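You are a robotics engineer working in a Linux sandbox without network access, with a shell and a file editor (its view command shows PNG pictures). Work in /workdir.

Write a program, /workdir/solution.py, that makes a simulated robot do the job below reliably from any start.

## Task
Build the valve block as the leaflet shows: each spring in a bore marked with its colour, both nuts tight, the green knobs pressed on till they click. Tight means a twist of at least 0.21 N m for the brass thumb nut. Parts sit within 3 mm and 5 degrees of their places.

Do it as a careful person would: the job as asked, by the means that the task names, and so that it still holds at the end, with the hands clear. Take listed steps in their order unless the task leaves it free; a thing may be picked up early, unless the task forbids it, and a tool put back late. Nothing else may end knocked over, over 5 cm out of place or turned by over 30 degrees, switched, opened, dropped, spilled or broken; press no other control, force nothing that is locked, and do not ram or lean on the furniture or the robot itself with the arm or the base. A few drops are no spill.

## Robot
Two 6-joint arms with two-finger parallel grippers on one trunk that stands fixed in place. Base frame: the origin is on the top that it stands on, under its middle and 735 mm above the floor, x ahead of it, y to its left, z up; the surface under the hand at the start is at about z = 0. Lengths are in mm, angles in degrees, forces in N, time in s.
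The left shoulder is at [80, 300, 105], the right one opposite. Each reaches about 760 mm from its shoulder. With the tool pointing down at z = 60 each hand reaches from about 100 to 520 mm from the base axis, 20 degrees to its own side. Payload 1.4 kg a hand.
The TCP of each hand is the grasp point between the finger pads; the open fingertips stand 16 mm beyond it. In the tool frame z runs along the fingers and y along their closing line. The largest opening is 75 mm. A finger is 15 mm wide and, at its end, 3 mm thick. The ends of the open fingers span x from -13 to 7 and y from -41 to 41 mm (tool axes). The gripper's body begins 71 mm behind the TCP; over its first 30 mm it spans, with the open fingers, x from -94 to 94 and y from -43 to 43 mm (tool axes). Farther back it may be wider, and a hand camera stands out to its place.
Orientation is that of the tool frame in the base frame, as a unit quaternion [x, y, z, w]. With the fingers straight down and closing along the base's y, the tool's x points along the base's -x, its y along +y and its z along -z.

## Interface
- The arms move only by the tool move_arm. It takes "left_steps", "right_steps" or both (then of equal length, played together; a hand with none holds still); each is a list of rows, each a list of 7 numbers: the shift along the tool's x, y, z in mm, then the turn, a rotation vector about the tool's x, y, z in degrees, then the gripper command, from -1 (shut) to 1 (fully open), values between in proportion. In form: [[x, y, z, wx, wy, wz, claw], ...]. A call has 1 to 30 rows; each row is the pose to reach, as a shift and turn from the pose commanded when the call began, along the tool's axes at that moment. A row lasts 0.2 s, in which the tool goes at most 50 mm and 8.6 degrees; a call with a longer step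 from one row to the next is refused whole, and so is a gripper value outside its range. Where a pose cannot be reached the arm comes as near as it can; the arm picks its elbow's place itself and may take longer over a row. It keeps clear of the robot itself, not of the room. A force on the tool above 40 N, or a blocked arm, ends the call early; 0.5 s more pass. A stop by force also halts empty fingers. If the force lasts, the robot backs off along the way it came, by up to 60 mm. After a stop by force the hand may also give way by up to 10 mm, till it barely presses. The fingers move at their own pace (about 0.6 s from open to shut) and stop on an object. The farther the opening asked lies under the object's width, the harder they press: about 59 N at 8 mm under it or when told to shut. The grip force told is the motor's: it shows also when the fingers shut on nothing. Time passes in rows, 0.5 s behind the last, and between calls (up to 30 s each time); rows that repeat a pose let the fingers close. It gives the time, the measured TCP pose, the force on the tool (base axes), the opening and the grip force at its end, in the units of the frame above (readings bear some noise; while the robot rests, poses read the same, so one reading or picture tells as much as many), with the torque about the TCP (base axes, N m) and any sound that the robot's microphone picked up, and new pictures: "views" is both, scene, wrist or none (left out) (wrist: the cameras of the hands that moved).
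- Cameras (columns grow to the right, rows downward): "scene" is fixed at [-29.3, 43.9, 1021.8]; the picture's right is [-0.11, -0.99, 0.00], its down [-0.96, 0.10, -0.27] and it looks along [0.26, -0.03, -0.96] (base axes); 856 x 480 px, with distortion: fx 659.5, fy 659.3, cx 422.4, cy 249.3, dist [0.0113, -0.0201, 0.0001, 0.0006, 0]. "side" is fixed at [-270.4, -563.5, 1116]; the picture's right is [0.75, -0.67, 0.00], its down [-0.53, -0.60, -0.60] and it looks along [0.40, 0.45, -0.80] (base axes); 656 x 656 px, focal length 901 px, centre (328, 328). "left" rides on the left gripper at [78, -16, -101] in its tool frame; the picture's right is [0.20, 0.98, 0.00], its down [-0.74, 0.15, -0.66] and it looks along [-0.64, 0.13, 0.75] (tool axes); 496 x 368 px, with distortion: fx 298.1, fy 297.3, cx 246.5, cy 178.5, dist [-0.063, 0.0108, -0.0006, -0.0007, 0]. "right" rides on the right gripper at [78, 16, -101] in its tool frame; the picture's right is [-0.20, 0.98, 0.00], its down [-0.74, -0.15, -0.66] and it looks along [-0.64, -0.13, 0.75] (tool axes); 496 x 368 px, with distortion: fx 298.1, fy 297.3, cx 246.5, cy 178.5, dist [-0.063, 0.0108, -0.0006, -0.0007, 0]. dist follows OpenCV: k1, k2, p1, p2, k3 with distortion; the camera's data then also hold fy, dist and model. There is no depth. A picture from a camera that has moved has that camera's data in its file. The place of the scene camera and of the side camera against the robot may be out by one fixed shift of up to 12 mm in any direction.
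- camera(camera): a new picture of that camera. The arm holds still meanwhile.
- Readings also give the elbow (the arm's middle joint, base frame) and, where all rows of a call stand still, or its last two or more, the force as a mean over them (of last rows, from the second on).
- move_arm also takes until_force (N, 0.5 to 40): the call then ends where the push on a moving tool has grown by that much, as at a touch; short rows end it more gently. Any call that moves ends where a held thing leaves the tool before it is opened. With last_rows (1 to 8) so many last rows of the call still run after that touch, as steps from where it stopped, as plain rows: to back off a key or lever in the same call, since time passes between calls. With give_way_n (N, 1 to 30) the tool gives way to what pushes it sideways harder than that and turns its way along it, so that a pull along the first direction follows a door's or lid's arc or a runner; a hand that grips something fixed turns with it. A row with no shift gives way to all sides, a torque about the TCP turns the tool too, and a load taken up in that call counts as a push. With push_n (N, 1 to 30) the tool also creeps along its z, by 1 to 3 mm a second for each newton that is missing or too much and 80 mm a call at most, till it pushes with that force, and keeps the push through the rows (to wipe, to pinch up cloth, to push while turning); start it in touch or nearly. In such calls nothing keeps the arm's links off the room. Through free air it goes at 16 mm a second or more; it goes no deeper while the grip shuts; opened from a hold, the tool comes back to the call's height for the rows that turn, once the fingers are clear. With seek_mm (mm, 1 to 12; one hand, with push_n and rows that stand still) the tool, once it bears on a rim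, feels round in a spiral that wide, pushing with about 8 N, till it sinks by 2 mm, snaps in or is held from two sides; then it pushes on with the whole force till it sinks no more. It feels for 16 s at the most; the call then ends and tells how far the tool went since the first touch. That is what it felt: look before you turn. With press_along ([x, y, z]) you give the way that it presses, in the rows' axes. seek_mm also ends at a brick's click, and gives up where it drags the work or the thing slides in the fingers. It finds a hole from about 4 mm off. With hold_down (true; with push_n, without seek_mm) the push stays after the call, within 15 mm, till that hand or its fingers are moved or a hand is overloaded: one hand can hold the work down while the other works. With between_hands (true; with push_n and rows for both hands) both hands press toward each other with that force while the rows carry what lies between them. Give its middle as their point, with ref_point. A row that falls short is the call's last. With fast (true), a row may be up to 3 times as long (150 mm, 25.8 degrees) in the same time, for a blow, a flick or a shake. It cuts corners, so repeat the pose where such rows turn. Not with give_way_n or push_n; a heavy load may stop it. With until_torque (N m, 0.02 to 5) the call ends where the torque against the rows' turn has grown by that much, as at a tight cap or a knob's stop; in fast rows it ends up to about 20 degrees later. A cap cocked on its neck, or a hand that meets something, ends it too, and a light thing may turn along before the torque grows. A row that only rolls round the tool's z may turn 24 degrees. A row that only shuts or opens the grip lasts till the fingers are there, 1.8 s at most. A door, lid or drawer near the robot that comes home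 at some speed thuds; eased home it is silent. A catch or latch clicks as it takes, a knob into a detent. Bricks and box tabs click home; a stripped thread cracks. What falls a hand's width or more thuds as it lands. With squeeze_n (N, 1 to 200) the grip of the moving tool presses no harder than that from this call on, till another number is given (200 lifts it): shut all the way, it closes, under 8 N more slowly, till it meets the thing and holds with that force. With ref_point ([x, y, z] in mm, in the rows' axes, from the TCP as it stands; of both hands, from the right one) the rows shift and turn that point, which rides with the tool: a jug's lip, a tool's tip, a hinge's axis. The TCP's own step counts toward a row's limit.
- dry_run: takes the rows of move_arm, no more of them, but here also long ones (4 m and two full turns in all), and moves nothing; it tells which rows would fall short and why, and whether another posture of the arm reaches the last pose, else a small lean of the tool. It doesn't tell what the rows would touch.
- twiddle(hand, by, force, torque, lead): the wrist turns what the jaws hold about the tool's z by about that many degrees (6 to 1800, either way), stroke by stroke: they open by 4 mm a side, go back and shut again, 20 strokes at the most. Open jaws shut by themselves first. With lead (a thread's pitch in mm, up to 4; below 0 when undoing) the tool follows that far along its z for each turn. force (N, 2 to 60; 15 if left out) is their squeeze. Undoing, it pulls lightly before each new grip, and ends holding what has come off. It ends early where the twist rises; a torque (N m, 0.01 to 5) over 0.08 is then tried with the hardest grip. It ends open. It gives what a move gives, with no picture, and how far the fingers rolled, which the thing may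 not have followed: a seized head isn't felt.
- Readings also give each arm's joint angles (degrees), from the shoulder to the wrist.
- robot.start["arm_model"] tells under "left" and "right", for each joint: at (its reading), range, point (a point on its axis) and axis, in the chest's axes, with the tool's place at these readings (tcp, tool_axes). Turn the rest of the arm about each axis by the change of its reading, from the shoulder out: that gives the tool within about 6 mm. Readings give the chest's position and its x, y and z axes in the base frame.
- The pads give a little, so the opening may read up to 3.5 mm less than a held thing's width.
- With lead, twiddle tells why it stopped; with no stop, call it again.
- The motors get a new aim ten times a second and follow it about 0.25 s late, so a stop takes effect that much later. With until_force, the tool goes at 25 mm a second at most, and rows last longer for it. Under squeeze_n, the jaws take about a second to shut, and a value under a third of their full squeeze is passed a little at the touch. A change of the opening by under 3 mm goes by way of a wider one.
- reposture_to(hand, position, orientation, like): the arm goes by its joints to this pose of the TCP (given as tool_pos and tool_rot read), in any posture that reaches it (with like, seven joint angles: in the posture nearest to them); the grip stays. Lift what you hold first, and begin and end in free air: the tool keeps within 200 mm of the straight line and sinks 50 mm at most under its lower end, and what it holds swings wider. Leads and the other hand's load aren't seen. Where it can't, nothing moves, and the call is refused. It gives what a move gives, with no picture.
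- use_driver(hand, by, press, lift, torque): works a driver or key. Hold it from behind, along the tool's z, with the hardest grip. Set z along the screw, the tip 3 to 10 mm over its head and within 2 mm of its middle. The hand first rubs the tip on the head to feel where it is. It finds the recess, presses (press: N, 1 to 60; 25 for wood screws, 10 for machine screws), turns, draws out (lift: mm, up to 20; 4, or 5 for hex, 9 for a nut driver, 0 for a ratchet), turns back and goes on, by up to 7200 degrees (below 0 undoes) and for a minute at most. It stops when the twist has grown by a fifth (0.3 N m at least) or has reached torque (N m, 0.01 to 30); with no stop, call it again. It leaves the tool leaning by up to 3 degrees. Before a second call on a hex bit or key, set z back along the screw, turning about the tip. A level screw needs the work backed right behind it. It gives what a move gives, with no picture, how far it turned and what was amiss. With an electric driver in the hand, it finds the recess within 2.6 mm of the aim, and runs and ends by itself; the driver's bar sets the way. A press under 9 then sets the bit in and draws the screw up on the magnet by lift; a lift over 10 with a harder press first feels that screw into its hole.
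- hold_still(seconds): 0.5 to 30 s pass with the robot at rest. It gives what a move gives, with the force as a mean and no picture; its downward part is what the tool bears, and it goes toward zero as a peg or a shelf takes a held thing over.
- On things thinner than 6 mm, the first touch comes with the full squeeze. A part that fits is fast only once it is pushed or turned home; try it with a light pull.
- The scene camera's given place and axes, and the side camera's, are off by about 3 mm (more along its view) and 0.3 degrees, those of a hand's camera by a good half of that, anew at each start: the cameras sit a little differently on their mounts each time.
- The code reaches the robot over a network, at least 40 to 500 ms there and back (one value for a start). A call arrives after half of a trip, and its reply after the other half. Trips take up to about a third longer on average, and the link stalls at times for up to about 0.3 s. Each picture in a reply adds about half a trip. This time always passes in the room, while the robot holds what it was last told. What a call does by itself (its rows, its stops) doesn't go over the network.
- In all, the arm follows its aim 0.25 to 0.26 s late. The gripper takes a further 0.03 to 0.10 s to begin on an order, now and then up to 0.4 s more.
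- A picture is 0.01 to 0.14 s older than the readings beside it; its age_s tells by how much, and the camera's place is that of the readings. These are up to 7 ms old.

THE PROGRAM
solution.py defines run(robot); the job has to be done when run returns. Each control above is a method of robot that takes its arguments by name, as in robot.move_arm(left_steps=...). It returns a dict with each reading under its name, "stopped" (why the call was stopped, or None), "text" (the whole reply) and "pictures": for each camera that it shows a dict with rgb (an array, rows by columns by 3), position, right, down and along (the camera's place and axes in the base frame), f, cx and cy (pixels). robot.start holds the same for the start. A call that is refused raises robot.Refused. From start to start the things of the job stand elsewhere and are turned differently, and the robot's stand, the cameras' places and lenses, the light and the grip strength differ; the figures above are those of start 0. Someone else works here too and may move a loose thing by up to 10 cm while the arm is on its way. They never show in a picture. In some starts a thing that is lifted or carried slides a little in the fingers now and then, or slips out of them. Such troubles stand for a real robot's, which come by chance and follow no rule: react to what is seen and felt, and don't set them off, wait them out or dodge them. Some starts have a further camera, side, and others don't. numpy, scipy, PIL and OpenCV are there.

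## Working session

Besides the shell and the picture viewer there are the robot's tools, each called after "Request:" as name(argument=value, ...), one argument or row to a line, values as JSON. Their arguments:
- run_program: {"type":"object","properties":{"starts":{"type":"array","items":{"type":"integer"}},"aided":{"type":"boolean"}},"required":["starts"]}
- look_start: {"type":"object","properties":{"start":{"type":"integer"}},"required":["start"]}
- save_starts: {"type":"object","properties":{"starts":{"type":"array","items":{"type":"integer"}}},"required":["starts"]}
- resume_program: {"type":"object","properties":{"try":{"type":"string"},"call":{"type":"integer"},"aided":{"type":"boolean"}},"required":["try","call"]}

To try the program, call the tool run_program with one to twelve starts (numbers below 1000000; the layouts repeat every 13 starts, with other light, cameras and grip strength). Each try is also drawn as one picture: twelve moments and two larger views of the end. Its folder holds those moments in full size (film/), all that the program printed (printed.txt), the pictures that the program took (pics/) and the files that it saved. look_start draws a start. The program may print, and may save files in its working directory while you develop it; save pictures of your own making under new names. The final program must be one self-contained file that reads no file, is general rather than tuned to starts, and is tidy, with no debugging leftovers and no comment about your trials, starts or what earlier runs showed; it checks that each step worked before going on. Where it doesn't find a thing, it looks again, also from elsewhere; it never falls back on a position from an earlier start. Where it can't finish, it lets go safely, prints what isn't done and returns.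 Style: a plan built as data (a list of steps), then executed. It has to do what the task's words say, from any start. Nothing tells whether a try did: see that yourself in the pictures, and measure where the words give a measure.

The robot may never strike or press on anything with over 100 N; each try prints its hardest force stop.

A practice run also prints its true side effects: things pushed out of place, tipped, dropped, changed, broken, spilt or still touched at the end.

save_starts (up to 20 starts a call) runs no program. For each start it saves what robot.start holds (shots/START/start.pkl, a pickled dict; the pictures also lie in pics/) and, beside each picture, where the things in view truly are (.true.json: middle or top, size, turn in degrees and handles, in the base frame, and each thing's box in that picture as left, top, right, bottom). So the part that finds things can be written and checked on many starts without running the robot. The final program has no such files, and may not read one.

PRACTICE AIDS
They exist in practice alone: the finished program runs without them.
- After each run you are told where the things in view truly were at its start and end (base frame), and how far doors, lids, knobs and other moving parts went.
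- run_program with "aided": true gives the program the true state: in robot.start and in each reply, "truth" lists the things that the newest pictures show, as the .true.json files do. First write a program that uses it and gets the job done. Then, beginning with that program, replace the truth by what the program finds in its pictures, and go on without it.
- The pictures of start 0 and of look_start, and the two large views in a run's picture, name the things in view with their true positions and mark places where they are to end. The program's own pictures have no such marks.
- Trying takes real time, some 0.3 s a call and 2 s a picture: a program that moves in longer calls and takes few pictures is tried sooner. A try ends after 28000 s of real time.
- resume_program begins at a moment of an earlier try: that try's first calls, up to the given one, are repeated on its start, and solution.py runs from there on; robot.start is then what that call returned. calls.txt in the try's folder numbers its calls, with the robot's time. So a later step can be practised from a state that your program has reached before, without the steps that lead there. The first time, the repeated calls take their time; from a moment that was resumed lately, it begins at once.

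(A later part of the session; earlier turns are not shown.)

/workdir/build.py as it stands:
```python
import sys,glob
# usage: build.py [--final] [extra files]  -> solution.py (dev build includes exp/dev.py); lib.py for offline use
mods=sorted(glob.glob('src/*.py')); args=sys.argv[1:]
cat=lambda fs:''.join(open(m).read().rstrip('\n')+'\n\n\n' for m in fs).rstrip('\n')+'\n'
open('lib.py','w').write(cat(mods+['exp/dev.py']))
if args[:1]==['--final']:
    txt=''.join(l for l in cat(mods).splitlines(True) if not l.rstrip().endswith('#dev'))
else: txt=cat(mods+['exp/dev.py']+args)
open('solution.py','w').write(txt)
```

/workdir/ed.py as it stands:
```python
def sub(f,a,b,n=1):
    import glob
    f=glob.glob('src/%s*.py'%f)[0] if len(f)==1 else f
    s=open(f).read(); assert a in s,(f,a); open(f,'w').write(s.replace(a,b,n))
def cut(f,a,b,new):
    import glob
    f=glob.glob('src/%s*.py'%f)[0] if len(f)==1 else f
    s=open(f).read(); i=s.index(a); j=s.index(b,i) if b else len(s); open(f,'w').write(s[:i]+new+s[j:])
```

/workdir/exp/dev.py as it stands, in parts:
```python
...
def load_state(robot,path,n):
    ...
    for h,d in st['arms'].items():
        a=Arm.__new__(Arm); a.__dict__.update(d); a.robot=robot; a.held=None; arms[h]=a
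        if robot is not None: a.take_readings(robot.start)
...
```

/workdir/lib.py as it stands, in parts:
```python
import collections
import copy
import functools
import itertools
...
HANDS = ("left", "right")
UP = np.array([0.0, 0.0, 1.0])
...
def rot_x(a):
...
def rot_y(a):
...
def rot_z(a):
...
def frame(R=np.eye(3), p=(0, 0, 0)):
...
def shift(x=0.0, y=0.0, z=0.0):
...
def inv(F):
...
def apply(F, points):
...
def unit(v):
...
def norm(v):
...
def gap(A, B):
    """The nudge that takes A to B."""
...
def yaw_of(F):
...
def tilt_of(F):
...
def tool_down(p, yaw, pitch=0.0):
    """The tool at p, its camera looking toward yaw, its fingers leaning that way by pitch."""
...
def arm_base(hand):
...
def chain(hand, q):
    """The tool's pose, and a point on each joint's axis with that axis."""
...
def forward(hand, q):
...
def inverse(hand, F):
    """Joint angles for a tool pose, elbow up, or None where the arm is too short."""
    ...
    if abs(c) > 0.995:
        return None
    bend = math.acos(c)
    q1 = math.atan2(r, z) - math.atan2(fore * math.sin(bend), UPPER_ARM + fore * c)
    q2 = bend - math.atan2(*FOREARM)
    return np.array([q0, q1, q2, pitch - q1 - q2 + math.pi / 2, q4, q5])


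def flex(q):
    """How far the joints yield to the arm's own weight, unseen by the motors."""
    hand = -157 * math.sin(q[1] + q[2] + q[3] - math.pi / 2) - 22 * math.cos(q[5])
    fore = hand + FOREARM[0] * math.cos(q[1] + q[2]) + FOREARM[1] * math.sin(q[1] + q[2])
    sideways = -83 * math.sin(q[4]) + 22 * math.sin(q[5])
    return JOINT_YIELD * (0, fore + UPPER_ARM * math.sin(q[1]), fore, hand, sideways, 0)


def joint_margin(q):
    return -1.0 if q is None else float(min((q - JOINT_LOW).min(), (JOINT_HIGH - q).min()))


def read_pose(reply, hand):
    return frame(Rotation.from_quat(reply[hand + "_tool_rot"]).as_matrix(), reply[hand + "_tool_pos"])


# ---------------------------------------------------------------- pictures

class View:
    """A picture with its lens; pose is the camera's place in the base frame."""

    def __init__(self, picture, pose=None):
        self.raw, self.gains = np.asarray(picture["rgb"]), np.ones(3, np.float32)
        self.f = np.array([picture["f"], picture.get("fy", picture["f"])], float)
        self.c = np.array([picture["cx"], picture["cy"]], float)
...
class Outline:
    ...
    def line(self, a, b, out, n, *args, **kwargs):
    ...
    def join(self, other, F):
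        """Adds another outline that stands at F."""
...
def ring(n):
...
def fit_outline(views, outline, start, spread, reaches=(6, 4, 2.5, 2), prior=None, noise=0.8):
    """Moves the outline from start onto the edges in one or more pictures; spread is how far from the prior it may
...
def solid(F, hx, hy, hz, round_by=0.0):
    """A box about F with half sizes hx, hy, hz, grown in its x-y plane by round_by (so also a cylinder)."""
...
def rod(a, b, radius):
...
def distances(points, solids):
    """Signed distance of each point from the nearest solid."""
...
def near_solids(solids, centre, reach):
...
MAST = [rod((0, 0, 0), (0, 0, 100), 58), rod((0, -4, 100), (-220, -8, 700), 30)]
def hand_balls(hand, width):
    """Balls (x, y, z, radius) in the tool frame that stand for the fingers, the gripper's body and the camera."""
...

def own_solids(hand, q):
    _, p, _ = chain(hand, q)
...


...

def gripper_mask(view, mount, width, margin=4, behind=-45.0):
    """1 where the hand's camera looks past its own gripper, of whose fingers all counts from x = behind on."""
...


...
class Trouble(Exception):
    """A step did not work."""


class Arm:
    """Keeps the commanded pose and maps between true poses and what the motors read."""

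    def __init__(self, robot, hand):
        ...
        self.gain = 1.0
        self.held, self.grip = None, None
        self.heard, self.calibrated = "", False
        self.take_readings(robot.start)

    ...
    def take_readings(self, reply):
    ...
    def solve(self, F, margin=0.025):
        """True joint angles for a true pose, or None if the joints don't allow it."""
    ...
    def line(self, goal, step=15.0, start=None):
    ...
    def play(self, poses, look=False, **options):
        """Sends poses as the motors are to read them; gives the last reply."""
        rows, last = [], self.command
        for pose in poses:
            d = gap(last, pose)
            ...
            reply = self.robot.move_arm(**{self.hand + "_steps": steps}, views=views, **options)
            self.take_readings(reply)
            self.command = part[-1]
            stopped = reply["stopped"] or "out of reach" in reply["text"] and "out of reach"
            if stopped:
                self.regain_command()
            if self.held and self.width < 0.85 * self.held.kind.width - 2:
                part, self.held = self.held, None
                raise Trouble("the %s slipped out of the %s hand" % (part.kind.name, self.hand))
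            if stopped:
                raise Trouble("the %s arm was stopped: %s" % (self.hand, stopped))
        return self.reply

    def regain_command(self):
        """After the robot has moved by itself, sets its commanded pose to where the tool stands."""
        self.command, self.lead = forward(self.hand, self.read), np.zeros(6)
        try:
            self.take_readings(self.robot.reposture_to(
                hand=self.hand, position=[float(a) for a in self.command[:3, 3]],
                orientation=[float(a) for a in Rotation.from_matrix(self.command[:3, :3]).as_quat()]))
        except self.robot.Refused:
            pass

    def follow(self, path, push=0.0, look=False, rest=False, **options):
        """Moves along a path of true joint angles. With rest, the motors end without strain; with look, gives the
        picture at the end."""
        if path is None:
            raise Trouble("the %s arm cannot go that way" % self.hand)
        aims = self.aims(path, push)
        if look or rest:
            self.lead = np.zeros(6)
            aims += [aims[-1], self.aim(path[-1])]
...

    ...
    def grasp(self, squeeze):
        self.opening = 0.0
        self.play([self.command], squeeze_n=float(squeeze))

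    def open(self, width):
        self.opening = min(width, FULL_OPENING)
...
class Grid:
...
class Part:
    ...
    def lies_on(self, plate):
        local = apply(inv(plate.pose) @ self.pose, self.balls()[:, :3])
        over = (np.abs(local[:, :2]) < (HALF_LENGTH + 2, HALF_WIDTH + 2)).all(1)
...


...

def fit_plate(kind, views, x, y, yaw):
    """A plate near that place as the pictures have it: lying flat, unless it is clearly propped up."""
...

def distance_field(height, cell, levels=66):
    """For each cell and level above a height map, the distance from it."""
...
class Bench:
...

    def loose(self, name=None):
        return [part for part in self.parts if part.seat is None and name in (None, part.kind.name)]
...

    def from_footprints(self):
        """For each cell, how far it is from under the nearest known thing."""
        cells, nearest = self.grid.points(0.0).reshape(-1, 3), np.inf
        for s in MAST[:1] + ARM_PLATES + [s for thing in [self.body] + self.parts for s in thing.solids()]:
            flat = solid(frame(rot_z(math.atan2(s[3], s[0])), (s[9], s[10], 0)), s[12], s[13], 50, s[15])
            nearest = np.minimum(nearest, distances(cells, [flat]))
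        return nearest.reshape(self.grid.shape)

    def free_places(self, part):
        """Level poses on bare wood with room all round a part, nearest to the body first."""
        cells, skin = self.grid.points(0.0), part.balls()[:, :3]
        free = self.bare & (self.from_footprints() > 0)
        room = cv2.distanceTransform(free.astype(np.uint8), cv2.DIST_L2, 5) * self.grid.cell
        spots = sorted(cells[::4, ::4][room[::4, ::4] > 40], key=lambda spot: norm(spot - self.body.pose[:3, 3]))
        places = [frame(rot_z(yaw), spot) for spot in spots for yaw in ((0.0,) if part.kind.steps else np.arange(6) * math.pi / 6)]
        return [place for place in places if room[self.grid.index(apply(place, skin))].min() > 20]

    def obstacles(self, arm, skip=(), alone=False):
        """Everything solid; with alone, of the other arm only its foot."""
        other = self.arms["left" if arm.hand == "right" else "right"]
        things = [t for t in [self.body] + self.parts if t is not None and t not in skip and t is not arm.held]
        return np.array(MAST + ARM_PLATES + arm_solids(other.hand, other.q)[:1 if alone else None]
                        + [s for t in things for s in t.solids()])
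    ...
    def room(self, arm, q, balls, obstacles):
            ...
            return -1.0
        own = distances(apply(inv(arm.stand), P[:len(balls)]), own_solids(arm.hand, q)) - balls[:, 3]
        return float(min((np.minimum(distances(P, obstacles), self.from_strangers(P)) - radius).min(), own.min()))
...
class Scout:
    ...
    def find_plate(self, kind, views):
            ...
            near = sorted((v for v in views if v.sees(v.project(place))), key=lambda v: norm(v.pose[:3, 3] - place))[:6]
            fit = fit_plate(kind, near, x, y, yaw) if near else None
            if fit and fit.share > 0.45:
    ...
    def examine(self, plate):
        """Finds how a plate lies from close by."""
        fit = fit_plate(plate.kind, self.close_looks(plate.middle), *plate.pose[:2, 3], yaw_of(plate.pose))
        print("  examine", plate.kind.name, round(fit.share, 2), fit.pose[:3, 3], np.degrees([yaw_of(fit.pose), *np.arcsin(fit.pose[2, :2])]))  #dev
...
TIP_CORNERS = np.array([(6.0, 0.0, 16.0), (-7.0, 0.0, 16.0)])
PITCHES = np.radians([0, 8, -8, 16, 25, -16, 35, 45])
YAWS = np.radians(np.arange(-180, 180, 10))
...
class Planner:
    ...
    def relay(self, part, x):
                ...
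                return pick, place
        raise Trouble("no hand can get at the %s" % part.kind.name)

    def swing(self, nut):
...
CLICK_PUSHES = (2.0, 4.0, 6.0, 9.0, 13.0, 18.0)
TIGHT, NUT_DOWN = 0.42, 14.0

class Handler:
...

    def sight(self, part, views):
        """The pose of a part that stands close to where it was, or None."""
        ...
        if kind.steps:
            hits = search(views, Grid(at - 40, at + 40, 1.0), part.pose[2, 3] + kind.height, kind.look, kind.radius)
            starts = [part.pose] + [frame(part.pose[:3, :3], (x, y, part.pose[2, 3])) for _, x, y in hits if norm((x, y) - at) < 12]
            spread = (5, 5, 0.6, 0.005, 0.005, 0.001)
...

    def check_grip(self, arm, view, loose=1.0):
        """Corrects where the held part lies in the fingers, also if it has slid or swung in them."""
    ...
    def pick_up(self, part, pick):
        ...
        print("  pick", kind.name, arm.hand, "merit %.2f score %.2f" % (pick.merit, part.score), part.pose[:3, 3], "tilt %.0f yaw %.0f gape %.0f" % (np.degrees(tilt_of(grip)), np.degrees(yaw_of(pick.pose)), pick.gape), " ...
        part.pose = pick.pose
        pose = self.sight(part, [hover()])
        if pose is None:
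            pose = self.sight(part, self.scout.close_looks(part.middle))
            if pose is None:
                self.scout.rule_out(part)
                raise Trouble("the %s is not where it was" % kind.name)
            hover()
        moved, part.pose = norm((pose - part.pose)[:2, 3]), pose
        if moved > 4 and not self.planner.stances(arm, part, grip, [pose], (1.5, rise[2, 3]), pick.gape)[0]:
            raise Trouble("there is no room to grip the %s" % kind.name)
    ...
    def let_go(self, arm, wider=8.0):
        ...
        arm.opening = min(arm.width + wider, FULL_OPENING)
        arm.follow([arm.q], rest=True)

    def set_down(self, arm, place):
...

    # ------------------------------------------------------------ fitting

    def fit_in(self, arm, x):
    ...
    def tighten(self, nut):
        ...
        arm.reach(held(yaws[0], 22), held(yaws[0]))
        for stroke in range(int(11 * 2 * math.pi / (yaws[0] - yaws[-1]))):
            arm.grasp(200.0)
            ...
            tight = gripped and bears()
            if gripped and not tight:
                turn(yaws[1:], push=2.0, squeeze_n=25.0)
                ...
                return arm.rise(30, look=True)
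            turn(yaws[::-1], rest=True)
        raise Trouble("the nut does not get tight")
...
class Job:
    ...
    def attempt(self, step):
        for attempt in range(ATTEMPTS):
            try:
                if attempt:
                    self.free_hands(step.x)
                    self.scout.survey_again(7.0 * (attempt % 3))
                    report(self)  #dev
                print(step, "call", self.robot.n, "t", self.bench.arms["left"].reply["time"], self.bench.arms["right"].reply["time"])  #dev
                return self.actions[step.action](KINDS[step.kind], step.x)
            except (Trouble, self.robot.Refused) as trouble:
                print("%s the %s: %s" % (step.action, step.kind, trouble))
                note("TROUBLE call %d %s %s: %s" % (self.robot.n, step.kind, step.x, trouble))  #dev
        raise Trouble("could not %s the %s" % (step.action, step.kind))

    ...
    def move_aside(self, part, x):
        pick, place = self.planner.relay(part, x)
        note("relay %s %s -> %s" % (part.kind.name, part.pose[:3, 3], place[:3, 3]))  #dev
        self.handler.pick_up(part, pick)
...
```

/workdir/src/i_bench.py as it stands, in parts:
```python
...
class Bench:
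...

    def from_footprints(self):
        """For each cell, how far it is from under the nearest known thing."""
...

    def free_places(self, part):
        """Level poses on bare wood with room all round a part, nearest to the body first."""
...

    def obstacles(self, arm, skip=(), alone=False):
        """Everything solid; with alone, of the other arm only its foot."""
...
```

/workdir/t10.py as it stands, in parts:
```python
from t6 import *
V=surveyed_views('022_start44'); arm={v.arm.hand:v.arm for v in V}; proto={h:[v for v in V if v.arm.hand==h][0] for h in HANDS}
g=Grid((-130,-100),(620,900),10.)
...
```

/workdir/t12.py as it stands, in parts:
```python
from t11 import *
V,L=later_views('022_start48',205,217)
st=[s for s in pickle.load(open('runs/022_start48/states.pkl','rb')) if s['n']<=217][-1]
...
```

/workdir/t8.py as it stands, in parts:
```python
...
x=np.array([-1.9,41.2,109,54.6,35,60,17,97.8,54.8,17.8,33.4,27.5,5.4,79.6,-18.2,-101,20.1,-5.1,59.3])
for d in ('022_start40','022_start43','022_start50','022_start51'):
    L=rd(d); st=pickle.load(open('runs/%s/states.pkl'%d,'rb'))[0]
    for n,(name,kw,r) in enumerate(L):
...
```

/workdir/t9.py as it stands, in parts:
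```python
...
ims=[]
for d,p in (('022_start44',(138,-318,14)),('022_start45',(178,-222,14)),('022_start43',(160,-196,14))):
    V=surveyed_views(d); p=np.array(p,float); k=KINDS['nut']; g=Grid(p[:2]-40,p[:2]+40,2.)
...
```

View /workdir/v/a.png

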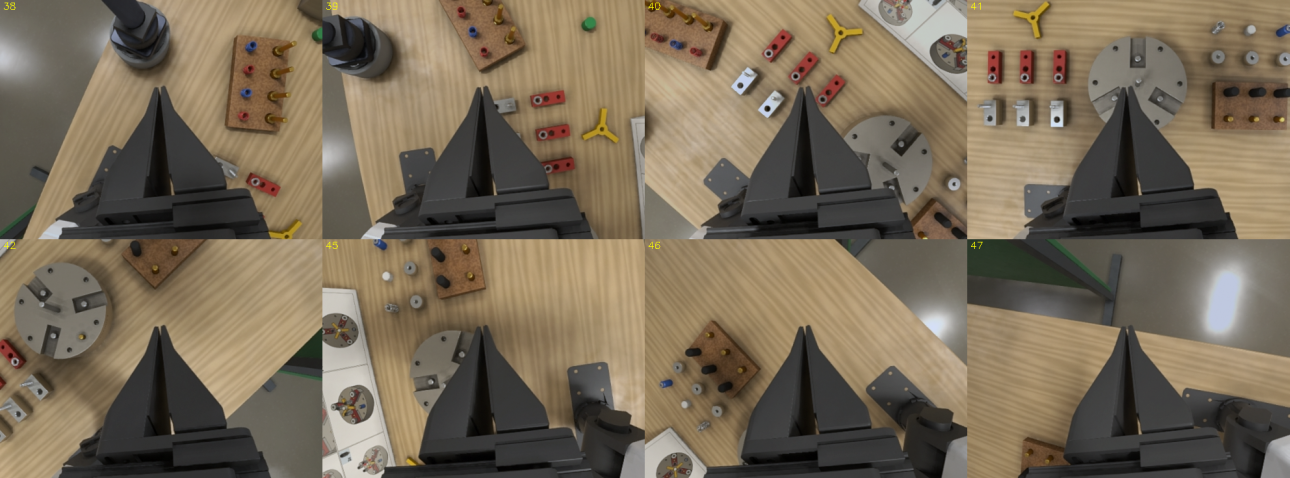

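```bash
cd /workdir && cp -r src old/src_022 && python3 - <<'E'
from ed import *
cut('c','def own_solids','def gripper_mask','''def foot_solids(hand, q):
    """An arm's foot and shoulder, as large as the robot takes them when it keeps clear of itself."""
    _, p, axes = chain(hand, q)
    foot, shoulder = p[0] * (1, 1, 0), p[1] - 7 * UP - 0.15 * (p[1] - p[0])
    return [solid(shift(*foot), 42, 110, 55), rod(foot, p[0], 59), rod(shoulder - 19 * axes[1], shoulder + 19 * axes[1], 56)]


def own_solids(hand, q):
    p = chain(hand, q)[1]
    return foot_solids(hand, q) + [rod(p[1], p[2], 38)]


def arm_solids(hand, q):
    """An arm with the wide berth that the other one gives it; its foot comes first."""
    F, p, axes = chain(hand, q)
    return [rod(p[0] * (1, 1, 0), p[0] + 35 * UP, 52), rod(p[1], p[2] + 40 * unit(p[2] - p[1]), 75), rod(p[2], p[3], 80),
            rod(p[3], p[4] + 80 * axes[4], 75), solid(F @ shift(0, 0, -80), 120, 85, 120)]


''')
sub('d','''    """A step did not work."""
''','''    """A step did not work."""


class Blocked(Trouble):
    """The robot would not take an arm that way."""
''')
sub('d','''        self.heard, self.calibrated = "", False
''','''        self.heard, self.calibrated, self.adrift, self.barred = "", False, False, []
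''')
sub('d','''        rows, last = [], self.command
        for pose in poses:''','''        if self.adrift:
            self.regain_command()
        rows, last = [], self.command
        for pose in poses:''')
cut('d','            self.take_readings(reply)\n            self.command = part[-1]','    def follow','''            self.take_readings(reply)
            self.command = part[-1]
            self.check_move(reply)
        return self.reply

    def check_move(self, reply):
        stopped = reply["stopped"] or "out of reach" in reply["text"] and "out of reach"
        if stopped:
            self.regain_command()
        if self.held and (self.width < 0.85 * self.held_width - 2 or "left the tool" in str(stopped)):
            part, self.held = self.held, None
            with contextlib.suppress(Trouble):
                self.open(part.kind.width + 8)
            raise Trouble("the %s slipped out of the %s hand" % (part.kind.name, self.hand))
        if stopped == "out of reach" or "robot's body" in str(stopped):
            self.barred.append(self.read)
            raise Blocked("the %s arm was kept from its goal" % self.hand)
        if stopped:
            raise Trouble("the %s arm was %s" % (self.hand, stopped))

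    def regain_command(self):
        """After the robot has moved by itself, sets its commanded pose to where the tool stands."""
        self.command, self.lead, self.adrift = forward(self.hand, self.read), np.zeros(6), True
        with contextlib.suppress(self.robot.Refused):
            self.take_readings(self.robot.reposture_to(
                hand=self.hand, position=[float(a) for a in self.command[:3, 3]],
                orientation=[float(a) for a in Rotation.from_matrix(self.command[:3, :3]).as_quat()]))
            self.adrift = False

''')
sub('d','self.held, self.grip = None, None','self.held, self.grip, self.held_width = None, None, 0.0')
sub('d','''        self.play([self.command], squeeze_n=float(squeeze))
''','''        self.play([self.command], squeeze_n=float(squeeze))
        self.held_width = self.width
''')
sub('a','import collections\n','import collections\nimport contextlib\n')
sub('i','''        other = self.arms["left" if arm.hand == "right" else "right"]
        things''','''        other = self.other(arm)
        things''')
sub('i','''    def loose(self''','''    def other(self, arm):
        return next(other for other in self.arms.values() if other is not arm)

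    def loose(self''')
sub('j','''other = self.arms["left" if arm.hand == "right" else "right"]''','other = self.bench.other(arm)')
cut('i','        own = distances(apply(inv(arm.stand)','    def way','''        return float(min((np.minimum(distances(P, obstacles), self.from_strangers(P)) - radius).min(), self.own_room(arm, q, balls)))

    def own_room(self, arm, q, balls):
        """How far the hand stays from the robot, which goes by its readings, and from where it was stopped before."""
        read, other = q - arm.offset, self.other(arm)
        solids = own_solids(arm.hand, read) + foot_solids(other.hand, other.read)
        room = (distances(apply(forward(arm.hand, read), balls[:, :3]), solids) - balls[:, 3]).min()
        return min([room] + [60 * norm(read - barred) - 4 for barred in arm.barred])

''')
# C
cut('h','def fit_plate','','''def fit_plate(kind, views, guess):
    """A plate near that pose as the pictures have it: lying flat, unless it is clearly propped up."""
    def at(z, pitch=0.0, roll=0.0):
        return frame(rot_z(yaw_of(guess)) @ rot_y(pitch) @ rot_x(roll), (*guess[:2, 3], z))

    def best(starts, spread):
        return max((fit_outline(views, kind.outline, start, spread, reaches) for start in starts
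                    for reaches in ((10, 7, 4, 2.5, 2), (5, 3.5, 2.5, 2))), key=lambda fit: fit.count)

    flat = best([at(z) for z in kind.rests], (15, 15, 1, 0.002, 0.002, 0.1))
    free = best([guess, at(18, 0.15), at(18, -0.15), at(10, 0, 0.3), at(10, 0, -0.3)], (15, 15, 10, 0.15, 0.15, 0.1))
    return flat if flat.count > 0.9 * free.count else free
''')
sub('j','fit_plate(kind, near, x, y, yaw)','fit_plate(kind, near, frame(rot_z(yaw), place))')
sub('j','*plate.pose[:2, 3], yaw_of(plate.pose))','plate.pose)')
# D
cut('l','            if gripped and not tight:','            arm.follow([arm.q], rest=True)\n            arm.open(NUT_GAPE)','''            turned = 1
            while gripped and not tight and turned < len(yaws) and (turned == 1 or arm.twist()[0] < 0.22):
                turn(yaws[turned:turned + 8], push=2.0, squeeze_n=25.0)
                turned += 8
''')
sub('l','turn(yaws[::-1], rest=True)','turn(yaws[:turned][::-1], rest=True)')
sub('l','for stroke in range(int(11 * 2 * math.pi / (yaws[0] - yaws[-1]))):','for stroke in range(6 + int(10 * 2 * math.pi / (yaws[0] - yaws[-1]))):')
sub('exp/dev.py',"a=Arm.__new__(Arm); a.__dict__.update(d);","a=Arm.__new__(Arm); a.adrift=False; a.barred=[]; a.held_width=0; a.__dict__.update(d);")
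E
python3 build.py && cat > t14.py <<'E'
from dv import *
import time
rng=np.random.default_rng(0)
for d,name,p,x in (('022_start40','knob',(70,-416),57),('022_start48','knob',(128,-250),57),('022_start50','nut',(144,-306),100),('022_start51','nut',(122,376),100),('022_start44','nut',(138,-318),100),('022_start43','liner',(144,259),19),('022_start45','knob',(122,-428),57)):
    job=load_state(None,'runs/%s/states.pkl'%d,100 if name=='liner' else 999); b=job.bench
    part=min(b.loose(name) or [None],key=lambda q:q and norm(q.pose[:2,3]-p))
    if part is None or norm(part.pose[:2,3]-p)>30:
        part=Part(KINDS[name],shift(*p)); b.parts.append(part); i=b.grid.index(part.pose[:3,3]); b.height[i[0]-6:i[0]+7,i[1]-6:i[1]+7]=0; b.field=distance_field(b.height,5.)
    print(d,part.pose[:3,3])
    for trial in range(4):
        if trial:
            for a in b.arms.values():
                a.offset=rng.normal(0,np.radians([.3,.5,.4,3.5,1.2,3.5])); home=tool_down(arm_base(a.hand)+(320,0,0),0.); q=inverse(a.hand,home); a.stand=shift(*(home[:3,3]-forward(a.hand,q+a.offset)[:3,3]))
        t=time.time(); pick=job.planner.direct(part,x)
        if pick.arm:
            q=pick.arm.solve(pick.pose@inv(pick.grip)); print('   %.2f %s pitch %.0f yaw %.0f gape %.0f own %.1f'%(pick.merit,pick.arm.hand,np.degrees(np.arcsin(-pick.grip[0,2])),np.degrees(yaw_of(pick.pose)),pick.gape,b.own_room(pick.arm,q,hand_balls(pick.arm.hand,pick.gape))),np.degrees(q),np.degrees(pick.arm.offset[[3,5]]),'%.1fs'%(time.time()-t))
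        else: print('   none',[np.degrees(a.offset[[3,5]]) for a in b.arms.values()],'%.1fs'%(time.time()-t))
E
python3 t14.py
```

```text
022_start40 [  70. -416.    0.]
   none [array([0.02, 1.87]), array([ 2.  , -1.41])] 2.0s
   none [array([0.37, 1.27]), array([-4.43,  0.14])] 1.8s
   0.21 right pitch -16 yaw -110 gape 40 own 10.5 [-101.28   -2.24   46.11   62.03    2.43   -8.38] [4.78 1.23] 1.7s
   0.23 right pitch -16 yaw -100 gape 40 own 2.9 [-93.7   -2.29  46.11  62.15   1.76  -6.05] [1.89 1.24] 2.2s
022_start48 [ 128. -250.    0.]
   0.26 left pitch 45 yaw -150 gape 40 own 5.3 [-73.25  62.31 -51.92  65.98 -44.68 -71.27] [ 0.03 -1.75] 2.4s
   0.52 right pitch -16 yaw 10 gape 40 own 10.7 [ 22.74  -9.    53.56  61.17   3.53 -12.26] [-1.1   6.86] 2.2s
   0.45 left pitch 45 yaw -120 gape 40 own 8.9 [-74.09  42.77 -12.44  23.66 -30.67 -36.12] [-4.23  2.3 ] 2.2s
   0.62 right pitch -16 yaw 0 gape 40 own 9.1 [ 15.06  -3.28  49.95  58.89   4.17 -14.51] [-7.71  2.39] 2.2s
022_start50 [ 144. -306.    0.]
   none [array([-1.08, -0.42]), array([-0.47, -3.39])] 2.1s
   none [array([-4.62,  3.27]), array([-2.22, -3.82])] 2.2s
   none [array([4.53, 5.91]), array([-2.57,  3.61])] 2.2s
   none [array([-4.91,  3.46]), array([-4.48,  2.17])] 2.2s
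022_start51 [122. 376.   0.]
   0.16 left pitch -16 yaw 0 gape 45 own 8.6 [ 23.6   -5.26  49.93  61.52   6.89 -22.65] [-4.72  7.05] 1.9s
   none [array([0.38, 0.71]), array([2.54, 4.08])] 1.9s
   none [array([-4.99, -2.69]), array([-3.6 ,  0.94])] 1.7s
   0.14 left pitch -16 yaw 0 gape 45 own 5.1 [ 29.61 -14.75  56.13  62.71   7.94 -28.65] [3.65 4.03] 1.7s
022_start44 [ 138. -318.    0.]
   none [array([ 1.62, -2.71]), array([ 2.23, -3.95])] 1.7s
   none [array([-0.38,  3.78]), array([-1.79, -5.2 ])] 1.8s
   none [array([-8.39, -1.04]), array([-0.17, -5.2 ])] 1.8s
   none [array([0.17, 1.3 ]), array([ 3.6 , -0.84])] 1.4s
022_start43 [146. 262.   0.]
   0.59 left pitch -16 yaw 10 gape 43 own 10.3 [ -7.42 -11.65  48.69  69.42  -4.8   16.78] [ 0.45 -0.82] 1.3s
   0.67 left pitch -16 yaw 10 gape 43 own 12.6 [ -8.17 -11.93  48.26  69.    -5.    17.51] [-0.7   1.82] 1.0s
   0.51 left pitch -16 yaw 0 gape 43 own 6.2 [-14.32 -17.45  51.1   72.    -3.96  13.78] [ 5.75 -2.05] 1.2s
   0.72 left pitch -16 yaw 10 gape 43 own 9.3 [-7.65 -7.59 45.46 67.48 -4.86 17.  ] [-4.52  4.82] 0.9s
022_start45 [ 122. -428.    0.]
   0.42 right pitch -0 yaw -90 gape 40 own 14.8 [-71.79 -16.2   52.23  54.18  -0.62 -18.22] [1.98 1.14] 1.5s
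   0.42 right pitch -0 yaw -100 gape 40 own 17.2 [-78.05 -18.47  53.58  54.73   0.04 -21.95] [ 4.76 -0.53] 1.5s
   0.38 right pitch -0 yaw -80 gape 40 own 9.6 [-64.34 -11.29  48.31  52.78   0.03 -15.66] [-3.37 -4.  ] 1.3s
   0.39 right pitch -0 yaw -10 gape 40 own 21.1 [-47.68 -14.07  53.72  50.15  -0.07  37.68] [-4.27 -0.14] 1.4s
```

```bash
cd /workdir && cat > t15.py <<'E'
from dv import *
rng=np.random.default_rng(0)
for d,name,p,x in (('022_start40','knob',(70,-416),57),('022_start48','knob',(128,-250),57),('022_start50','nut',(144,-306),100),('022_start51','nut',(122,376),100),('022_start44','nut',(138,-318),100)):
    job=load_state(None,'runs/%s/states.pkl'%d,999); b=job.bench
    part=min(b.loose(name) or [None],key=lambda q:q and norm(q.pose[:2,3]-p))
    if part is None or norm(part.pose[:2,3]-p)>30:
        part=Part(KINDS[name],shift(*p)); b.parts.append(part); i=b.grid.index(part.pose[:3,3]); b.height[i[0]-6:i[0]+7,i[1]-6:i[1]+7]=0; b.field=distance_field(b.height,5.)
    print(d,part.pose[:3,3]); a=b.arms['left' if p[1]>0 else 'right']; obs=near_solids(b.obstacles(a,[part],alone=True),part.pose[:3,3],400)
    for o4 in (-7,0,7):
        a.offset=np.radians([0,0,0,o4,0,0]); home=tool_down(arm_base(a.hand)+(320,0,0),0.); q=inverse(a.hand,home); a.stand=shift(*(home[:3,3]-forward(a.hand,q+a.offset)[:3,3])); out=[]
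        for pitch in (0,-8,-16,-24,-32,16,30):
            best=(-99,)
            for pose in turns_of(part.kind,part.pose):
                grip=grip_of(part.kind.tips,np.radians(pitch)); qs=[a.solve(shift(z=z)@pose@inv(grip),0.04) for z in (0,24)]
                if all(q is not None for q in qs):
                    balls=hand_balls(a.hand,part.kind.width+12); r=min(b.room(a,q,balls,obs) for q in qs); best=max(best,(round(r),round(np.degrees(yaw_of(pose))),round(min(b.own_room(a,q,balls) for q in qs))))
            out.append('%d:%s'%(pitch,best))
        print('  J4',o4,' '.join(out))
E
python3 t15.py
```

```text
022_start40 [  70. -416.    0.]
  J4 -7 0:(-15, -30, -15) -8:(-15, -40, -15) -16:(-12, -40, -12) -24:(-11, -50, -11) -32:(-9, -50, -9) 16:(-17, -40, -17) 30:(-20, 0, -20)
  J4 0 0:(-10, -110, -10) -8:(-5, -100, -5) -16:(-3, -90, -3) -24:(-3, -90, -3) -32:(-3, -90, -3) 16:(-17, 0, -17) 30:(-19, -170, -19)
  J4 7 0:(-1, 170, -1) -8:(1, -50, 8) -16:(3, -60, 4) -24:(8, -90, 14) -32:(9, -90, 22) 16:(-1, 170, 3) 30:(-1, -180, -1)
022_start48 [ 128. -250.    0.]
  J4 -7 0:(-7, 0, -7) -8:(1, 0, 1) -16:(7, 0, 7) -24:(10, 0, 10) -32:(4, 80, 4) 16:(-20, 10, -20) 30:(-23, 110, -23)
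  J4 0 0:(-10, 10, -10) -8:(-5, 10, -5) -16:(3, 0, 3) -24:(7, 0, 7) -32:(3, 10, 5) 16:(-22, 130, -22) 30:(-23, 110, -23)
  J4 7 0:(-12, 30, -12) -8:(-5, 20, -5) -16:(2, 10, 2) -24:(4, 0, 4) -32:(3, 10, 3) 16:(-22, 140, -22) 30:(-25, 110, -25)
022_start50 [ 144. -306.    0.]
  J4 -7 0:(-4, -30, -2) -8:(-4, -30, 4) -16:(-3, 40, -3) -24:(2, 50, 2) -32:(7, 50, 7) 16:(-19, -20, -19) 30:(-17, -90, -17)
  J4 0 0:(-10, -30, -10) -8:(-6, -30, -6) -16:(-4, -30, -4) -24:(-3, -50, 2) -32:(-6, 60, -6) 16:(-22, 90, -22) 30:(-23, 70, -23)
  J4 7 0:(-15, -30, -15) -8:(-10, -40, -10) -16:(-5, -50, -5) -24:(-3, -50, -3) -32:(-7, -70, -7) 16:(-23, 80, -23) 30:(-30, 0, -30)
022_start51 [122. 376.   0.]
  J4 -7 0:(-3, 70, -1) -8:(-1, 80, 2) -16:(0, 90, 3) -24:(0, 90, 4) -32:(0, 90, 5) 16:(-16, 70, -16) 30:(-18, -40, -18)
  J4 0 0:(-8, 10, -8) -8:(-3, 0, -3) -16:(-2, 0, -2) -24:(-4, 60, -4) -32:(-4, 60, -4) 16:(-17, 80, -17) 30:(-18, -30, -18)
  J4 7 0:(-4, 20, -4) -8:(1, 10, 2) -16:(1, 0, 1) -24:(-10, 70, -10) -32:(-8, 50, -8) 16:(-13, 170, -13) 30:(-16, 140, -16)
022_start44 [ 138. -318.    0.]
  J4 -7 0:(-7, -30, -7) -8:(-2, -40, -2) -16:(4, -40, 4) -24:(8, -40, 8) -32:(6, -40, 8) 16:(-21, -30, -21) 30:(-22, 70, -22)
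  J4 0 0:(-11, -40, -11) -8:(-6, -40, -6) -16:(-3, -50, -3) -24:(2, -50, 2) -32:(2, -40, 2) 16:(-22, 80, -22) 30:(-26, 60, -26)
  J4 7 0:(-17, -40, -17) -8:(-11, -50, -11) -16:(-6, -60, -6) -24:(-8, -60, -8) -32:(-7, -60, -7) 16:(-21, -40, -21) 30:(-99,)
```

```bash
cd /workdir
python3 - <<'E'
from ed import *
sub('i','return min([room] + [60','return min([room - 2] + [60')
cut('i','    def free_places','    def obstacles','''    def open_wood(self, skip=None):
        """For each cell, how far the bare wood reaches round it."""
        free = (self.bare | (self.from_footprints(only=skip) < 13) if skip else self.bare) & (self.from_footprints(skip) > 0)
        return cv2.distanceTransform(free.astype(np.uint8), cv2.DIST_L2, 5) * self.grid.cell

    def free_places(self, part):
        """Level poses on bare wood with room all round a part, nearest to the body first."""
        cells, skin, room = self.grid.points(0.0), part.balls()[:, :3], self.open_wood()
        spots = sorted(cells[::4, ::4][room[::4, ::4] > 40], key=lambda spot: norm(spot - self.body.pose[:3, 3]))
        places = [frame(rot_z(yaw), spot) for spot in spots for yaw in ((0.0,) if part.kind.steps else np.arange(6) * math.pi / 6)]
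        return [place for place in places if room[self.grid.index(apply(place, skin))].min() > 20]

''')
cut('i','    def from_footprints','    def open_wood','''    def solids(self, skip=()):
        """The robot's mast and base plates, the body and the parts."""
        return MAST + ARM_PLATES + [s for thing in [self.body] + self.parts if thing and thing not in skip for s in thing.solids()]

    def from_footprints(self, solids):
        """For each cell, how far it is from under the nearest of these solids."""
        cells, nearest = self.grid.points(0.0).reshape(-1, 3), np.inf
        for s in solids:
            if s[11] < 200:
                extent = np.abs(s[:9].reshape(3, 3)[:2]) @ s[12:15]
                nearest = np.minimum(nearest, distances(cells, [np.r_[s[:11], 0, s[12:]]]))
        return nearest.reshape(self.grid.shape)

''')
E
sed -n '/def solids/,/def from_strangers/p' src/i_bench.py
```

```text
    def solids(self, skip=()):
        """The robot's mast and base plates, the body and the parts."""
        return MAST + ARM_PLATES + [s for thing in [self.body] + self.parts if thing and thing not in skip for s in thing.solids()]

    def from_footprints(self, solids):
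        """For each cell, how far it is from under the nearest of these solids."""
        cells, nearest = self.grid.points(0.0).reshape(-1, 3), np.inf
        for s in solids:
            if s[11] < 200:
                extent = np.abs(s[:9].reshape(3, 3)[:2]) @ s[12:15]
                nearest = np.minimum(nearest, distances(cells, [np.r_[s[:11], 0, s[12:]]]))
        return nearest.reshape(self.grid.shape)

    def open_wood(self, skip=None):
        """For each cell, how far the bare wood reaches round it."""
        free = (self.bare | (self.from_footprints(only=skip) < 13) if skip else self.bare) & (self.from_footprints(skip) > 0)
        return cv2.distanceTransform(free.astype(np.uint8), cv2.DIST_L2, 5) * self.grid.cell

    def free_places(self, part):
        """Level poses on bare wood with room all round a part, nearest to the body first."""
        cells, skin, room = self.grid.points(0.0), part.balls()[:, :3], self.open_wood()
        spots = sorted(cells[::4, ::4][room[::4, ::4] > 40], key=lambda spot: norm(spot - self.body.pose[:3, 3]))
        places = [frame(rot_z(yaw), spot) for spot in spots for yaw in ((0.0,) if part.kind.steps else np.arange(6) * math.pi / 6)]
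        return [place for place in places if room[self.grid.index(apply(place, skin))].min() > 20]

    def obstacles(self, arm, skip=(), alone=False):
        """Everything solid; with alone, of the other arm only its foot."""
        other = self.other(arm)
        things = [t for t in [self.body] + self.parts if t is not None and t not in skip and t is not arm.held]
        return np.array(MAST + ARM_PLATES + arm_solids(other.hand, other.q)[:1 if alone else None]
                        + [s for t in things for s in t.solids()])

    def from_strangers(self, points):
```

```bash
cd /workdir && python3 - <<'E'
from ed import *
cut('i','    def solids(self, skip','    def obstacles','''    def from_footprints(self):
        """For each cell, how far it is from under the nearest known thing."""
        cells, nearest = self.grid.points(0.0).reshape(-1, 3), np.inf
        for s in MAST[:1] + ARM_PLATES + [s for thing in [self.body] + self.parts for s in thing.solids()]:
            level = solid(frame(rot_z(math.atan2(s[3], s[0])), s[9:12]), s[12], s[13], 50, s[15])
            nearest = np.minimum(nearest, distances(cells + s[11] * UP, [level, s]))
        return nearest.reshape(self.grid.shape)

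    def free_spots(self, radius):
        """Spots with bare wood so far round them, nearest to the body first, and how far the wood reaches at each cell."""
        free = self.bare & (self.from_footprints() > 0)
        room = cv2.distanceTransform(free.astype(np.uint8), cv2.DIST_L2, 5) * self.grid.cell
        spots = [spot for spot in self.grid.points(0.0)[::4, ::4][room[::4, ::4] > radius] if from_feet(spot) > 130]
        return sorted(spots, key=lambda spot: norm(spot - self.body.pose[:3, 3])), room

    def free_places(self, part):
        """Level poses on bare wood with room all round a part, nearest to the body first."""
        (spots, room), skin = self.free_spots(40), part.balls()[:, :3]
        places = [frame(rot_z(yaw), spot) for spot in spots for yaw in ((0.0,) if part.kind.steps else np.arange(6) * math.pi / 6)]
        return [place for place in places if room[self.grid.index(apply(place, skin))].min() > 20]

''')
sub('i','def distance_field','''def from_feet(point):
    return min(norm((point - arm_base(hand))[:2]) for hand in HANDS)


def distance_field''')
sub('i','''        (spots, room), skin = self.free_spots(40), part.balls()[:, :3]
''','''        free, skin = self.bare & (self.from_footprints() > 0), part.balls()[:, :3]
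        room = cv2.distanceTransform(free.astype(np.uint8), cv2.DIST_L2, 5) * self.grid.cell
        spots = [spot for spot in self.grid.points(0.0)[::4, ::4][room[::4, ::4] > 40] if from_feet(spot) > 130]
        spots.sort(key=lambda spot: norm(spot - self.body.pose[:3, 3]))
''')
cut('i','    def free_spots','    def free_places','')
sub('k','PITCHES = np.radians([0, 8, -8, 16, 25, -16, 35, 45])','PITCHES = np.radians([0, 8, -8, 16, 25, -16, -25, 35, 45])')
sub('k','''        raise Trouble("no hand can get at the %s" % part.kind.name)
''','''        return None

    def slide(self, part):
        """The shift that takes a part from a cramped place farthest into the open without its meeting anything."""
        arm, skin = self.bench.usable_arms()[0], apply(part.pose, part.balls()[:, :3])
        obstacles = self.bench.obstacles(arm, [part], alone=True)
        skin[:, 2] = np.maximum(skin[:, 2], 3.0)

        def room(way):
            return float(np.minimum(distances(skin + way, obstacles), self.bench.from_strangers(skin + way)).min())

        ways = [far * way for far in (30, 50) for way in ring(24)
                if all(room(step * way) > min(room(0.0), 5) - 1 for step in range(5, far + 10, 5))]
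        return max(ways, key=lambda way: min(room(way) + 10, from_feet(part.middle + way) - 85), default=None)

    def touch(self, part, way):
        """The arm and the tool's pose with the most room to rest shut fingertips on a part and to take it that way."""
        best, top = (-3.0, None, None), part.middle * (1, 1, 0) + apply(part.pose, part.balls()[:, :3])[:, 2].max() * UP
        for arm in self.bench.usable_arms():
            obstacles, balls = near_solids(self.bench.obstacles(arm, [part], alone=True), top, 500), hand_balls(arm.hand, 0.0)
            for pitch, roll, yaw in itertools.product(np.radians([0, -16, 16, -32, 32]), np.radians([0, 22, -22]), YAWS):
                R = tool_down(top, yaw, pitch)[:3, :3] @ rot_x(roll)
                corner = np.average(TIP_CORNERS, 0, np.exp(-TIP_CORNERS @ R[2]))
                tool = frame(R, top - R @ corner)
                postures = [arm.solve(shift(*by) @ tool, 0.04) for by in (-2 * UP, way, way / 5 + 14 * UP)]
                if all(q is not None for q in postures):
                    room = min(self.bench.room(arm, q, balls, obstacles) for q in postures)
                    merit = min(room, 14) - 3 * (abs(pitch) + abs(roll))
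                    best = (merit, arm, tool) if merit > best[0] else best
        return best[1:]
''')
sub('l','''    # ------------------------------------------------------------ fitting
''','''    def drag(self, part):
        """Slides a part that no grip can get at into the open, under a light push of the shut fingertips."""
        self.locate(part)
        way = self.planner.slide(part)
        arm, tool = (None, None) if way is None else self.planner.touch(part, way)
        if arm is None:
            raise Trouble("no hand can get at the %s" % part.kind.name)
        note("drag %s %s by %s %s tool z %s call %d" % (part.kind.name, part.pose[:3, 3], way, arm.hand, tool[:3, 2], arm.robot.n))  #dev
        over, arm.opening = shift(*way / 5 + 14 * UP), 0.0
        view = self.scout.go(arm, arm.solve(over @ tool), look=True)
        pose = self.sight(part, [view])
        tool = tool if pose is None else shift(*(pose - part.pose)[:2, 3]) @ tool
        arm.reach(shift(z=4) @ tool, step=4.0)
        arm.follow(arm.line(tool, 2.0), push=DRAG_PUSH)
        print("  touch", gap(tool, arm.pose)[:3], arm.reply[arm.hand + "_ft_force"])  #dev
        arm.follow(arm.line(shift(*way) @ tool, 3.0), push=DRAG_PUSH)
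        print("  dragged", gap(tool, arm.pose)[:3], arm.reply[arm.hand + "_ft_force"])  #dev
        part.pose = shift(*gap(tool, arm.pose)[:2]) @ (part.pose if pose is None else pose)
        arm.rise(25)
        self.locate(part, 60.0)

    # ------------------------------------------------------------ fitting
''')
sub('l','TIGHT, NUT_DOWN','DRAG_PUSH = 3.5\nTIGHT, NUT_DOWN')
sub('l','def sight(self, part, views):','def sight(self, part, views, within=12.0):')
sub('l','Grid(at - 40, at + 40, 1.0)','Grid(at - within - 28, at + within + 28, 1.0)')
sub('l','if norm((x, y) - at) < 12]','if norm((x, y) - at) < within]')
sub('l','''    def check_grip(''','''    def locate(self, part, within=12.0):
        """Finds a part's pose from close by."""
        pose = self.sight(part, self.scout.close_looks(part.middle), within)
        if pose is None:
            self.scout.rule_out(part)
            raise Trouble("the %s is not where it was" % part.kind.name)
        part.pose = pose

    def check_grip(''')
cut('l','        part.pose = pick.pose\n','        if moved > 4','''        part.pose = pick.pose
        pose = self.sight(part, [hover()])
        if pose is None:
            self.locate(part)
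            hover()
        part.pose = pose = part.pose if pose is None else pose
        moved = norm((pose - pick.pose)[:2, 3])
''')
sub('m','''        pick, place = self.planner.relay(part, x)
''','''        relay = self.planner.relay(part, x)
        if relay is None:
            return self.handler.drag(part)
        pick, place = relay
''')
sub('m','''                if attempt:
                    self.free_hands(step.x)
                    self.scout.survey_again(7.0 * (attempt % 3))
                    report(self)  #dev
''','''                if attempt:
                    self.free_hands(step.x)
                if look_again:
                    self.scout.survey_again(7.0 * (attempt % 3))
                    report(self)  #dev
''')
sub('m','''        for attempt in range(ATTEMPTS):
''','''        look_again = False
        for attempt in range(ATTEMPTS):
''')
sub('m','''                print("%s the %s: %s" % (step.action, step.kind, trouble))
''','''                print("%s the %s: %s" % (step.action, step.kind, trouble))
                look_again = not isinstance(trouble, Blocked)
''')
E
python3 build.py && cat > t15.py <<'E'
from dv import *
import time
rng=np.random.default_rng(0)
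for d,name,p,x in (('022_start40','knob',(70,-416),57),('022_start48','knob',(128,-250),57),('022_start50','nut',(144,-306),100),('022_start51','nut',(122,376),100),('022_start44','nut',(138,-318),100)):
    job=load_state(None,'runs/%s/states.pkl'%d,999); b=job.bench
    part=min(b.loose(name) or [None],key=lambda q:q and norm(q.pose[:2,3]-p))
    if part is None or norm(part.pose[:2,3]-p)>30:
        part=Part(KINDS[name],shift(*p)); b.parts.append(part); i=b.grid.index(part.pose[:3,3]); b.height[i[0]-6:i[0]+7,i[1]-6:i[1]+7]=0; b.field=distance_field(b.height,5.)
    way=job.planner.slide(part); print(d,part.pose[:3,3],way); a=b.arms['left' if p[1]>0 else 'right']
    for o4 in (-7,0,7):
        a.offset=np.radians([0,0,0,o4,0,0]); home=tool_down(arm_base(a.hand)+(320,0,0),0.); q=inverse(a.hand,home); a.stand=shift(*(home[:3,3]-forward(a.hand,q+a.offset)[:3,3])); t=time.time()
        arm,tool=job.planner.touch(part,way)
        if arm: q=arm.solve(tool); print('  J4',o4,arm.hand,np.degrees(q),'lean %.0f'%np.degrees(tilt_of(tool)),'own %.0f'%b.own_room(arm,q,hand_balls(arm.hand,0)),'%.1fs'%(time.time()-t),end=' ')
        else: print('  J4',o4,None,end=' ')
        old=part.pose; m0=job.planner.direct(part,x).merit; part.pose=shift(*way)@old; print('direct before %.2f after %.2f'%(m0,job.planner.direct(part,x).merit)); part.pose=old
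E
python3 t15.py
```

```text
022_start40 [  70. -416.    0.] [ -6.53 -49.57   0.  ]
  J4 -7 None direct before 0.00 after 0.87
  J4 0 right [-73.81  -5.84  46.41  70.7    5.93  74.93] lean 22 own 1 1.5s direct before 0.00 after 0.95
  J4 7 right [-118.3   -30.83   56.64   64.02    0.1   -61.7 ] lean 0 own 16 1.5s direct before 0.58 after 0.96
022_start48 [ 128. -250.    0.] [39.67 30.44  0.  ]
  J4 -7 right [ 10.42  -8.08  49.33  70.55  -3.49 -81.1 ] lean 22 own 15 2.1s direct before 0.51 after 0.86
  J4 0 right [  8.15   3.05  48.43  69.53   9.6  -15.53] lean 32 own 11 2.2s direct before 0.28 after 0.95
  J4 7 left [-71.97  61.2  -49.71  64.63 -24.94  68.15] lean 27 own 10 2.4s direct before 0.16 after 0.95
022_start50 [ 144. -306.    0.] [46.19 19.13  0.  ]
  J4 -7 right [  9.6   -8.68  48.82  64.34 -16.82 -41.75] lean 22 own 11 2.7s direct before 0.00 after 0.61
  J4 0 right [  9.2   -3.72  49.1   69.32 -11.7  -28.61] lean 27 own 10 2.3s direct before 0.00 after 0.61
  J4 7 right [  4.23 -10.55  53.19  72.96  -9.56 -33.25] lean 27 own 4 1.7s direct before 0.00 after 0.64
022_start51 [122. 376.   0.] [49.57  6.53  0.  ]
  J4 -7 left [  35.8    -6.64   46.31   74.46  -12.48 -101.61] lean 27 own 21 1.7s direct before 0.00 after 0.87
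  J4 0 left [  37.83  -12.65   50.57   78.17   -7.34 -112.67] lean 27 own 11 1.5s direct before 0.00 after 0.95
  J4 7 left [ 49.71 -17.56  52.79  69.49  16.65  42.44] lean 22 own 5 1.5s direct before 0.00 after 0.95
022_start44 [ 138. -318.    0.] [ 46.19 -19.13   0.  ]
  J4 -7 right [-27.66  -8.76  49.65  71.    -2.77 -82.89] lean 22 own 14 1.6s direct before 0.35 after 0.86
  J4 0 right [-42.22   2.01  49.27  69.79   9.41 -15.22] lean 32 own 9 1.6s direct before 0.00 after 0.96
  J4 7 right [-57.39   2.15  51.91  74.4    3.35 -35.1 ] lean 38 own 4 1.4s direct before 0.00 after 0.95
```

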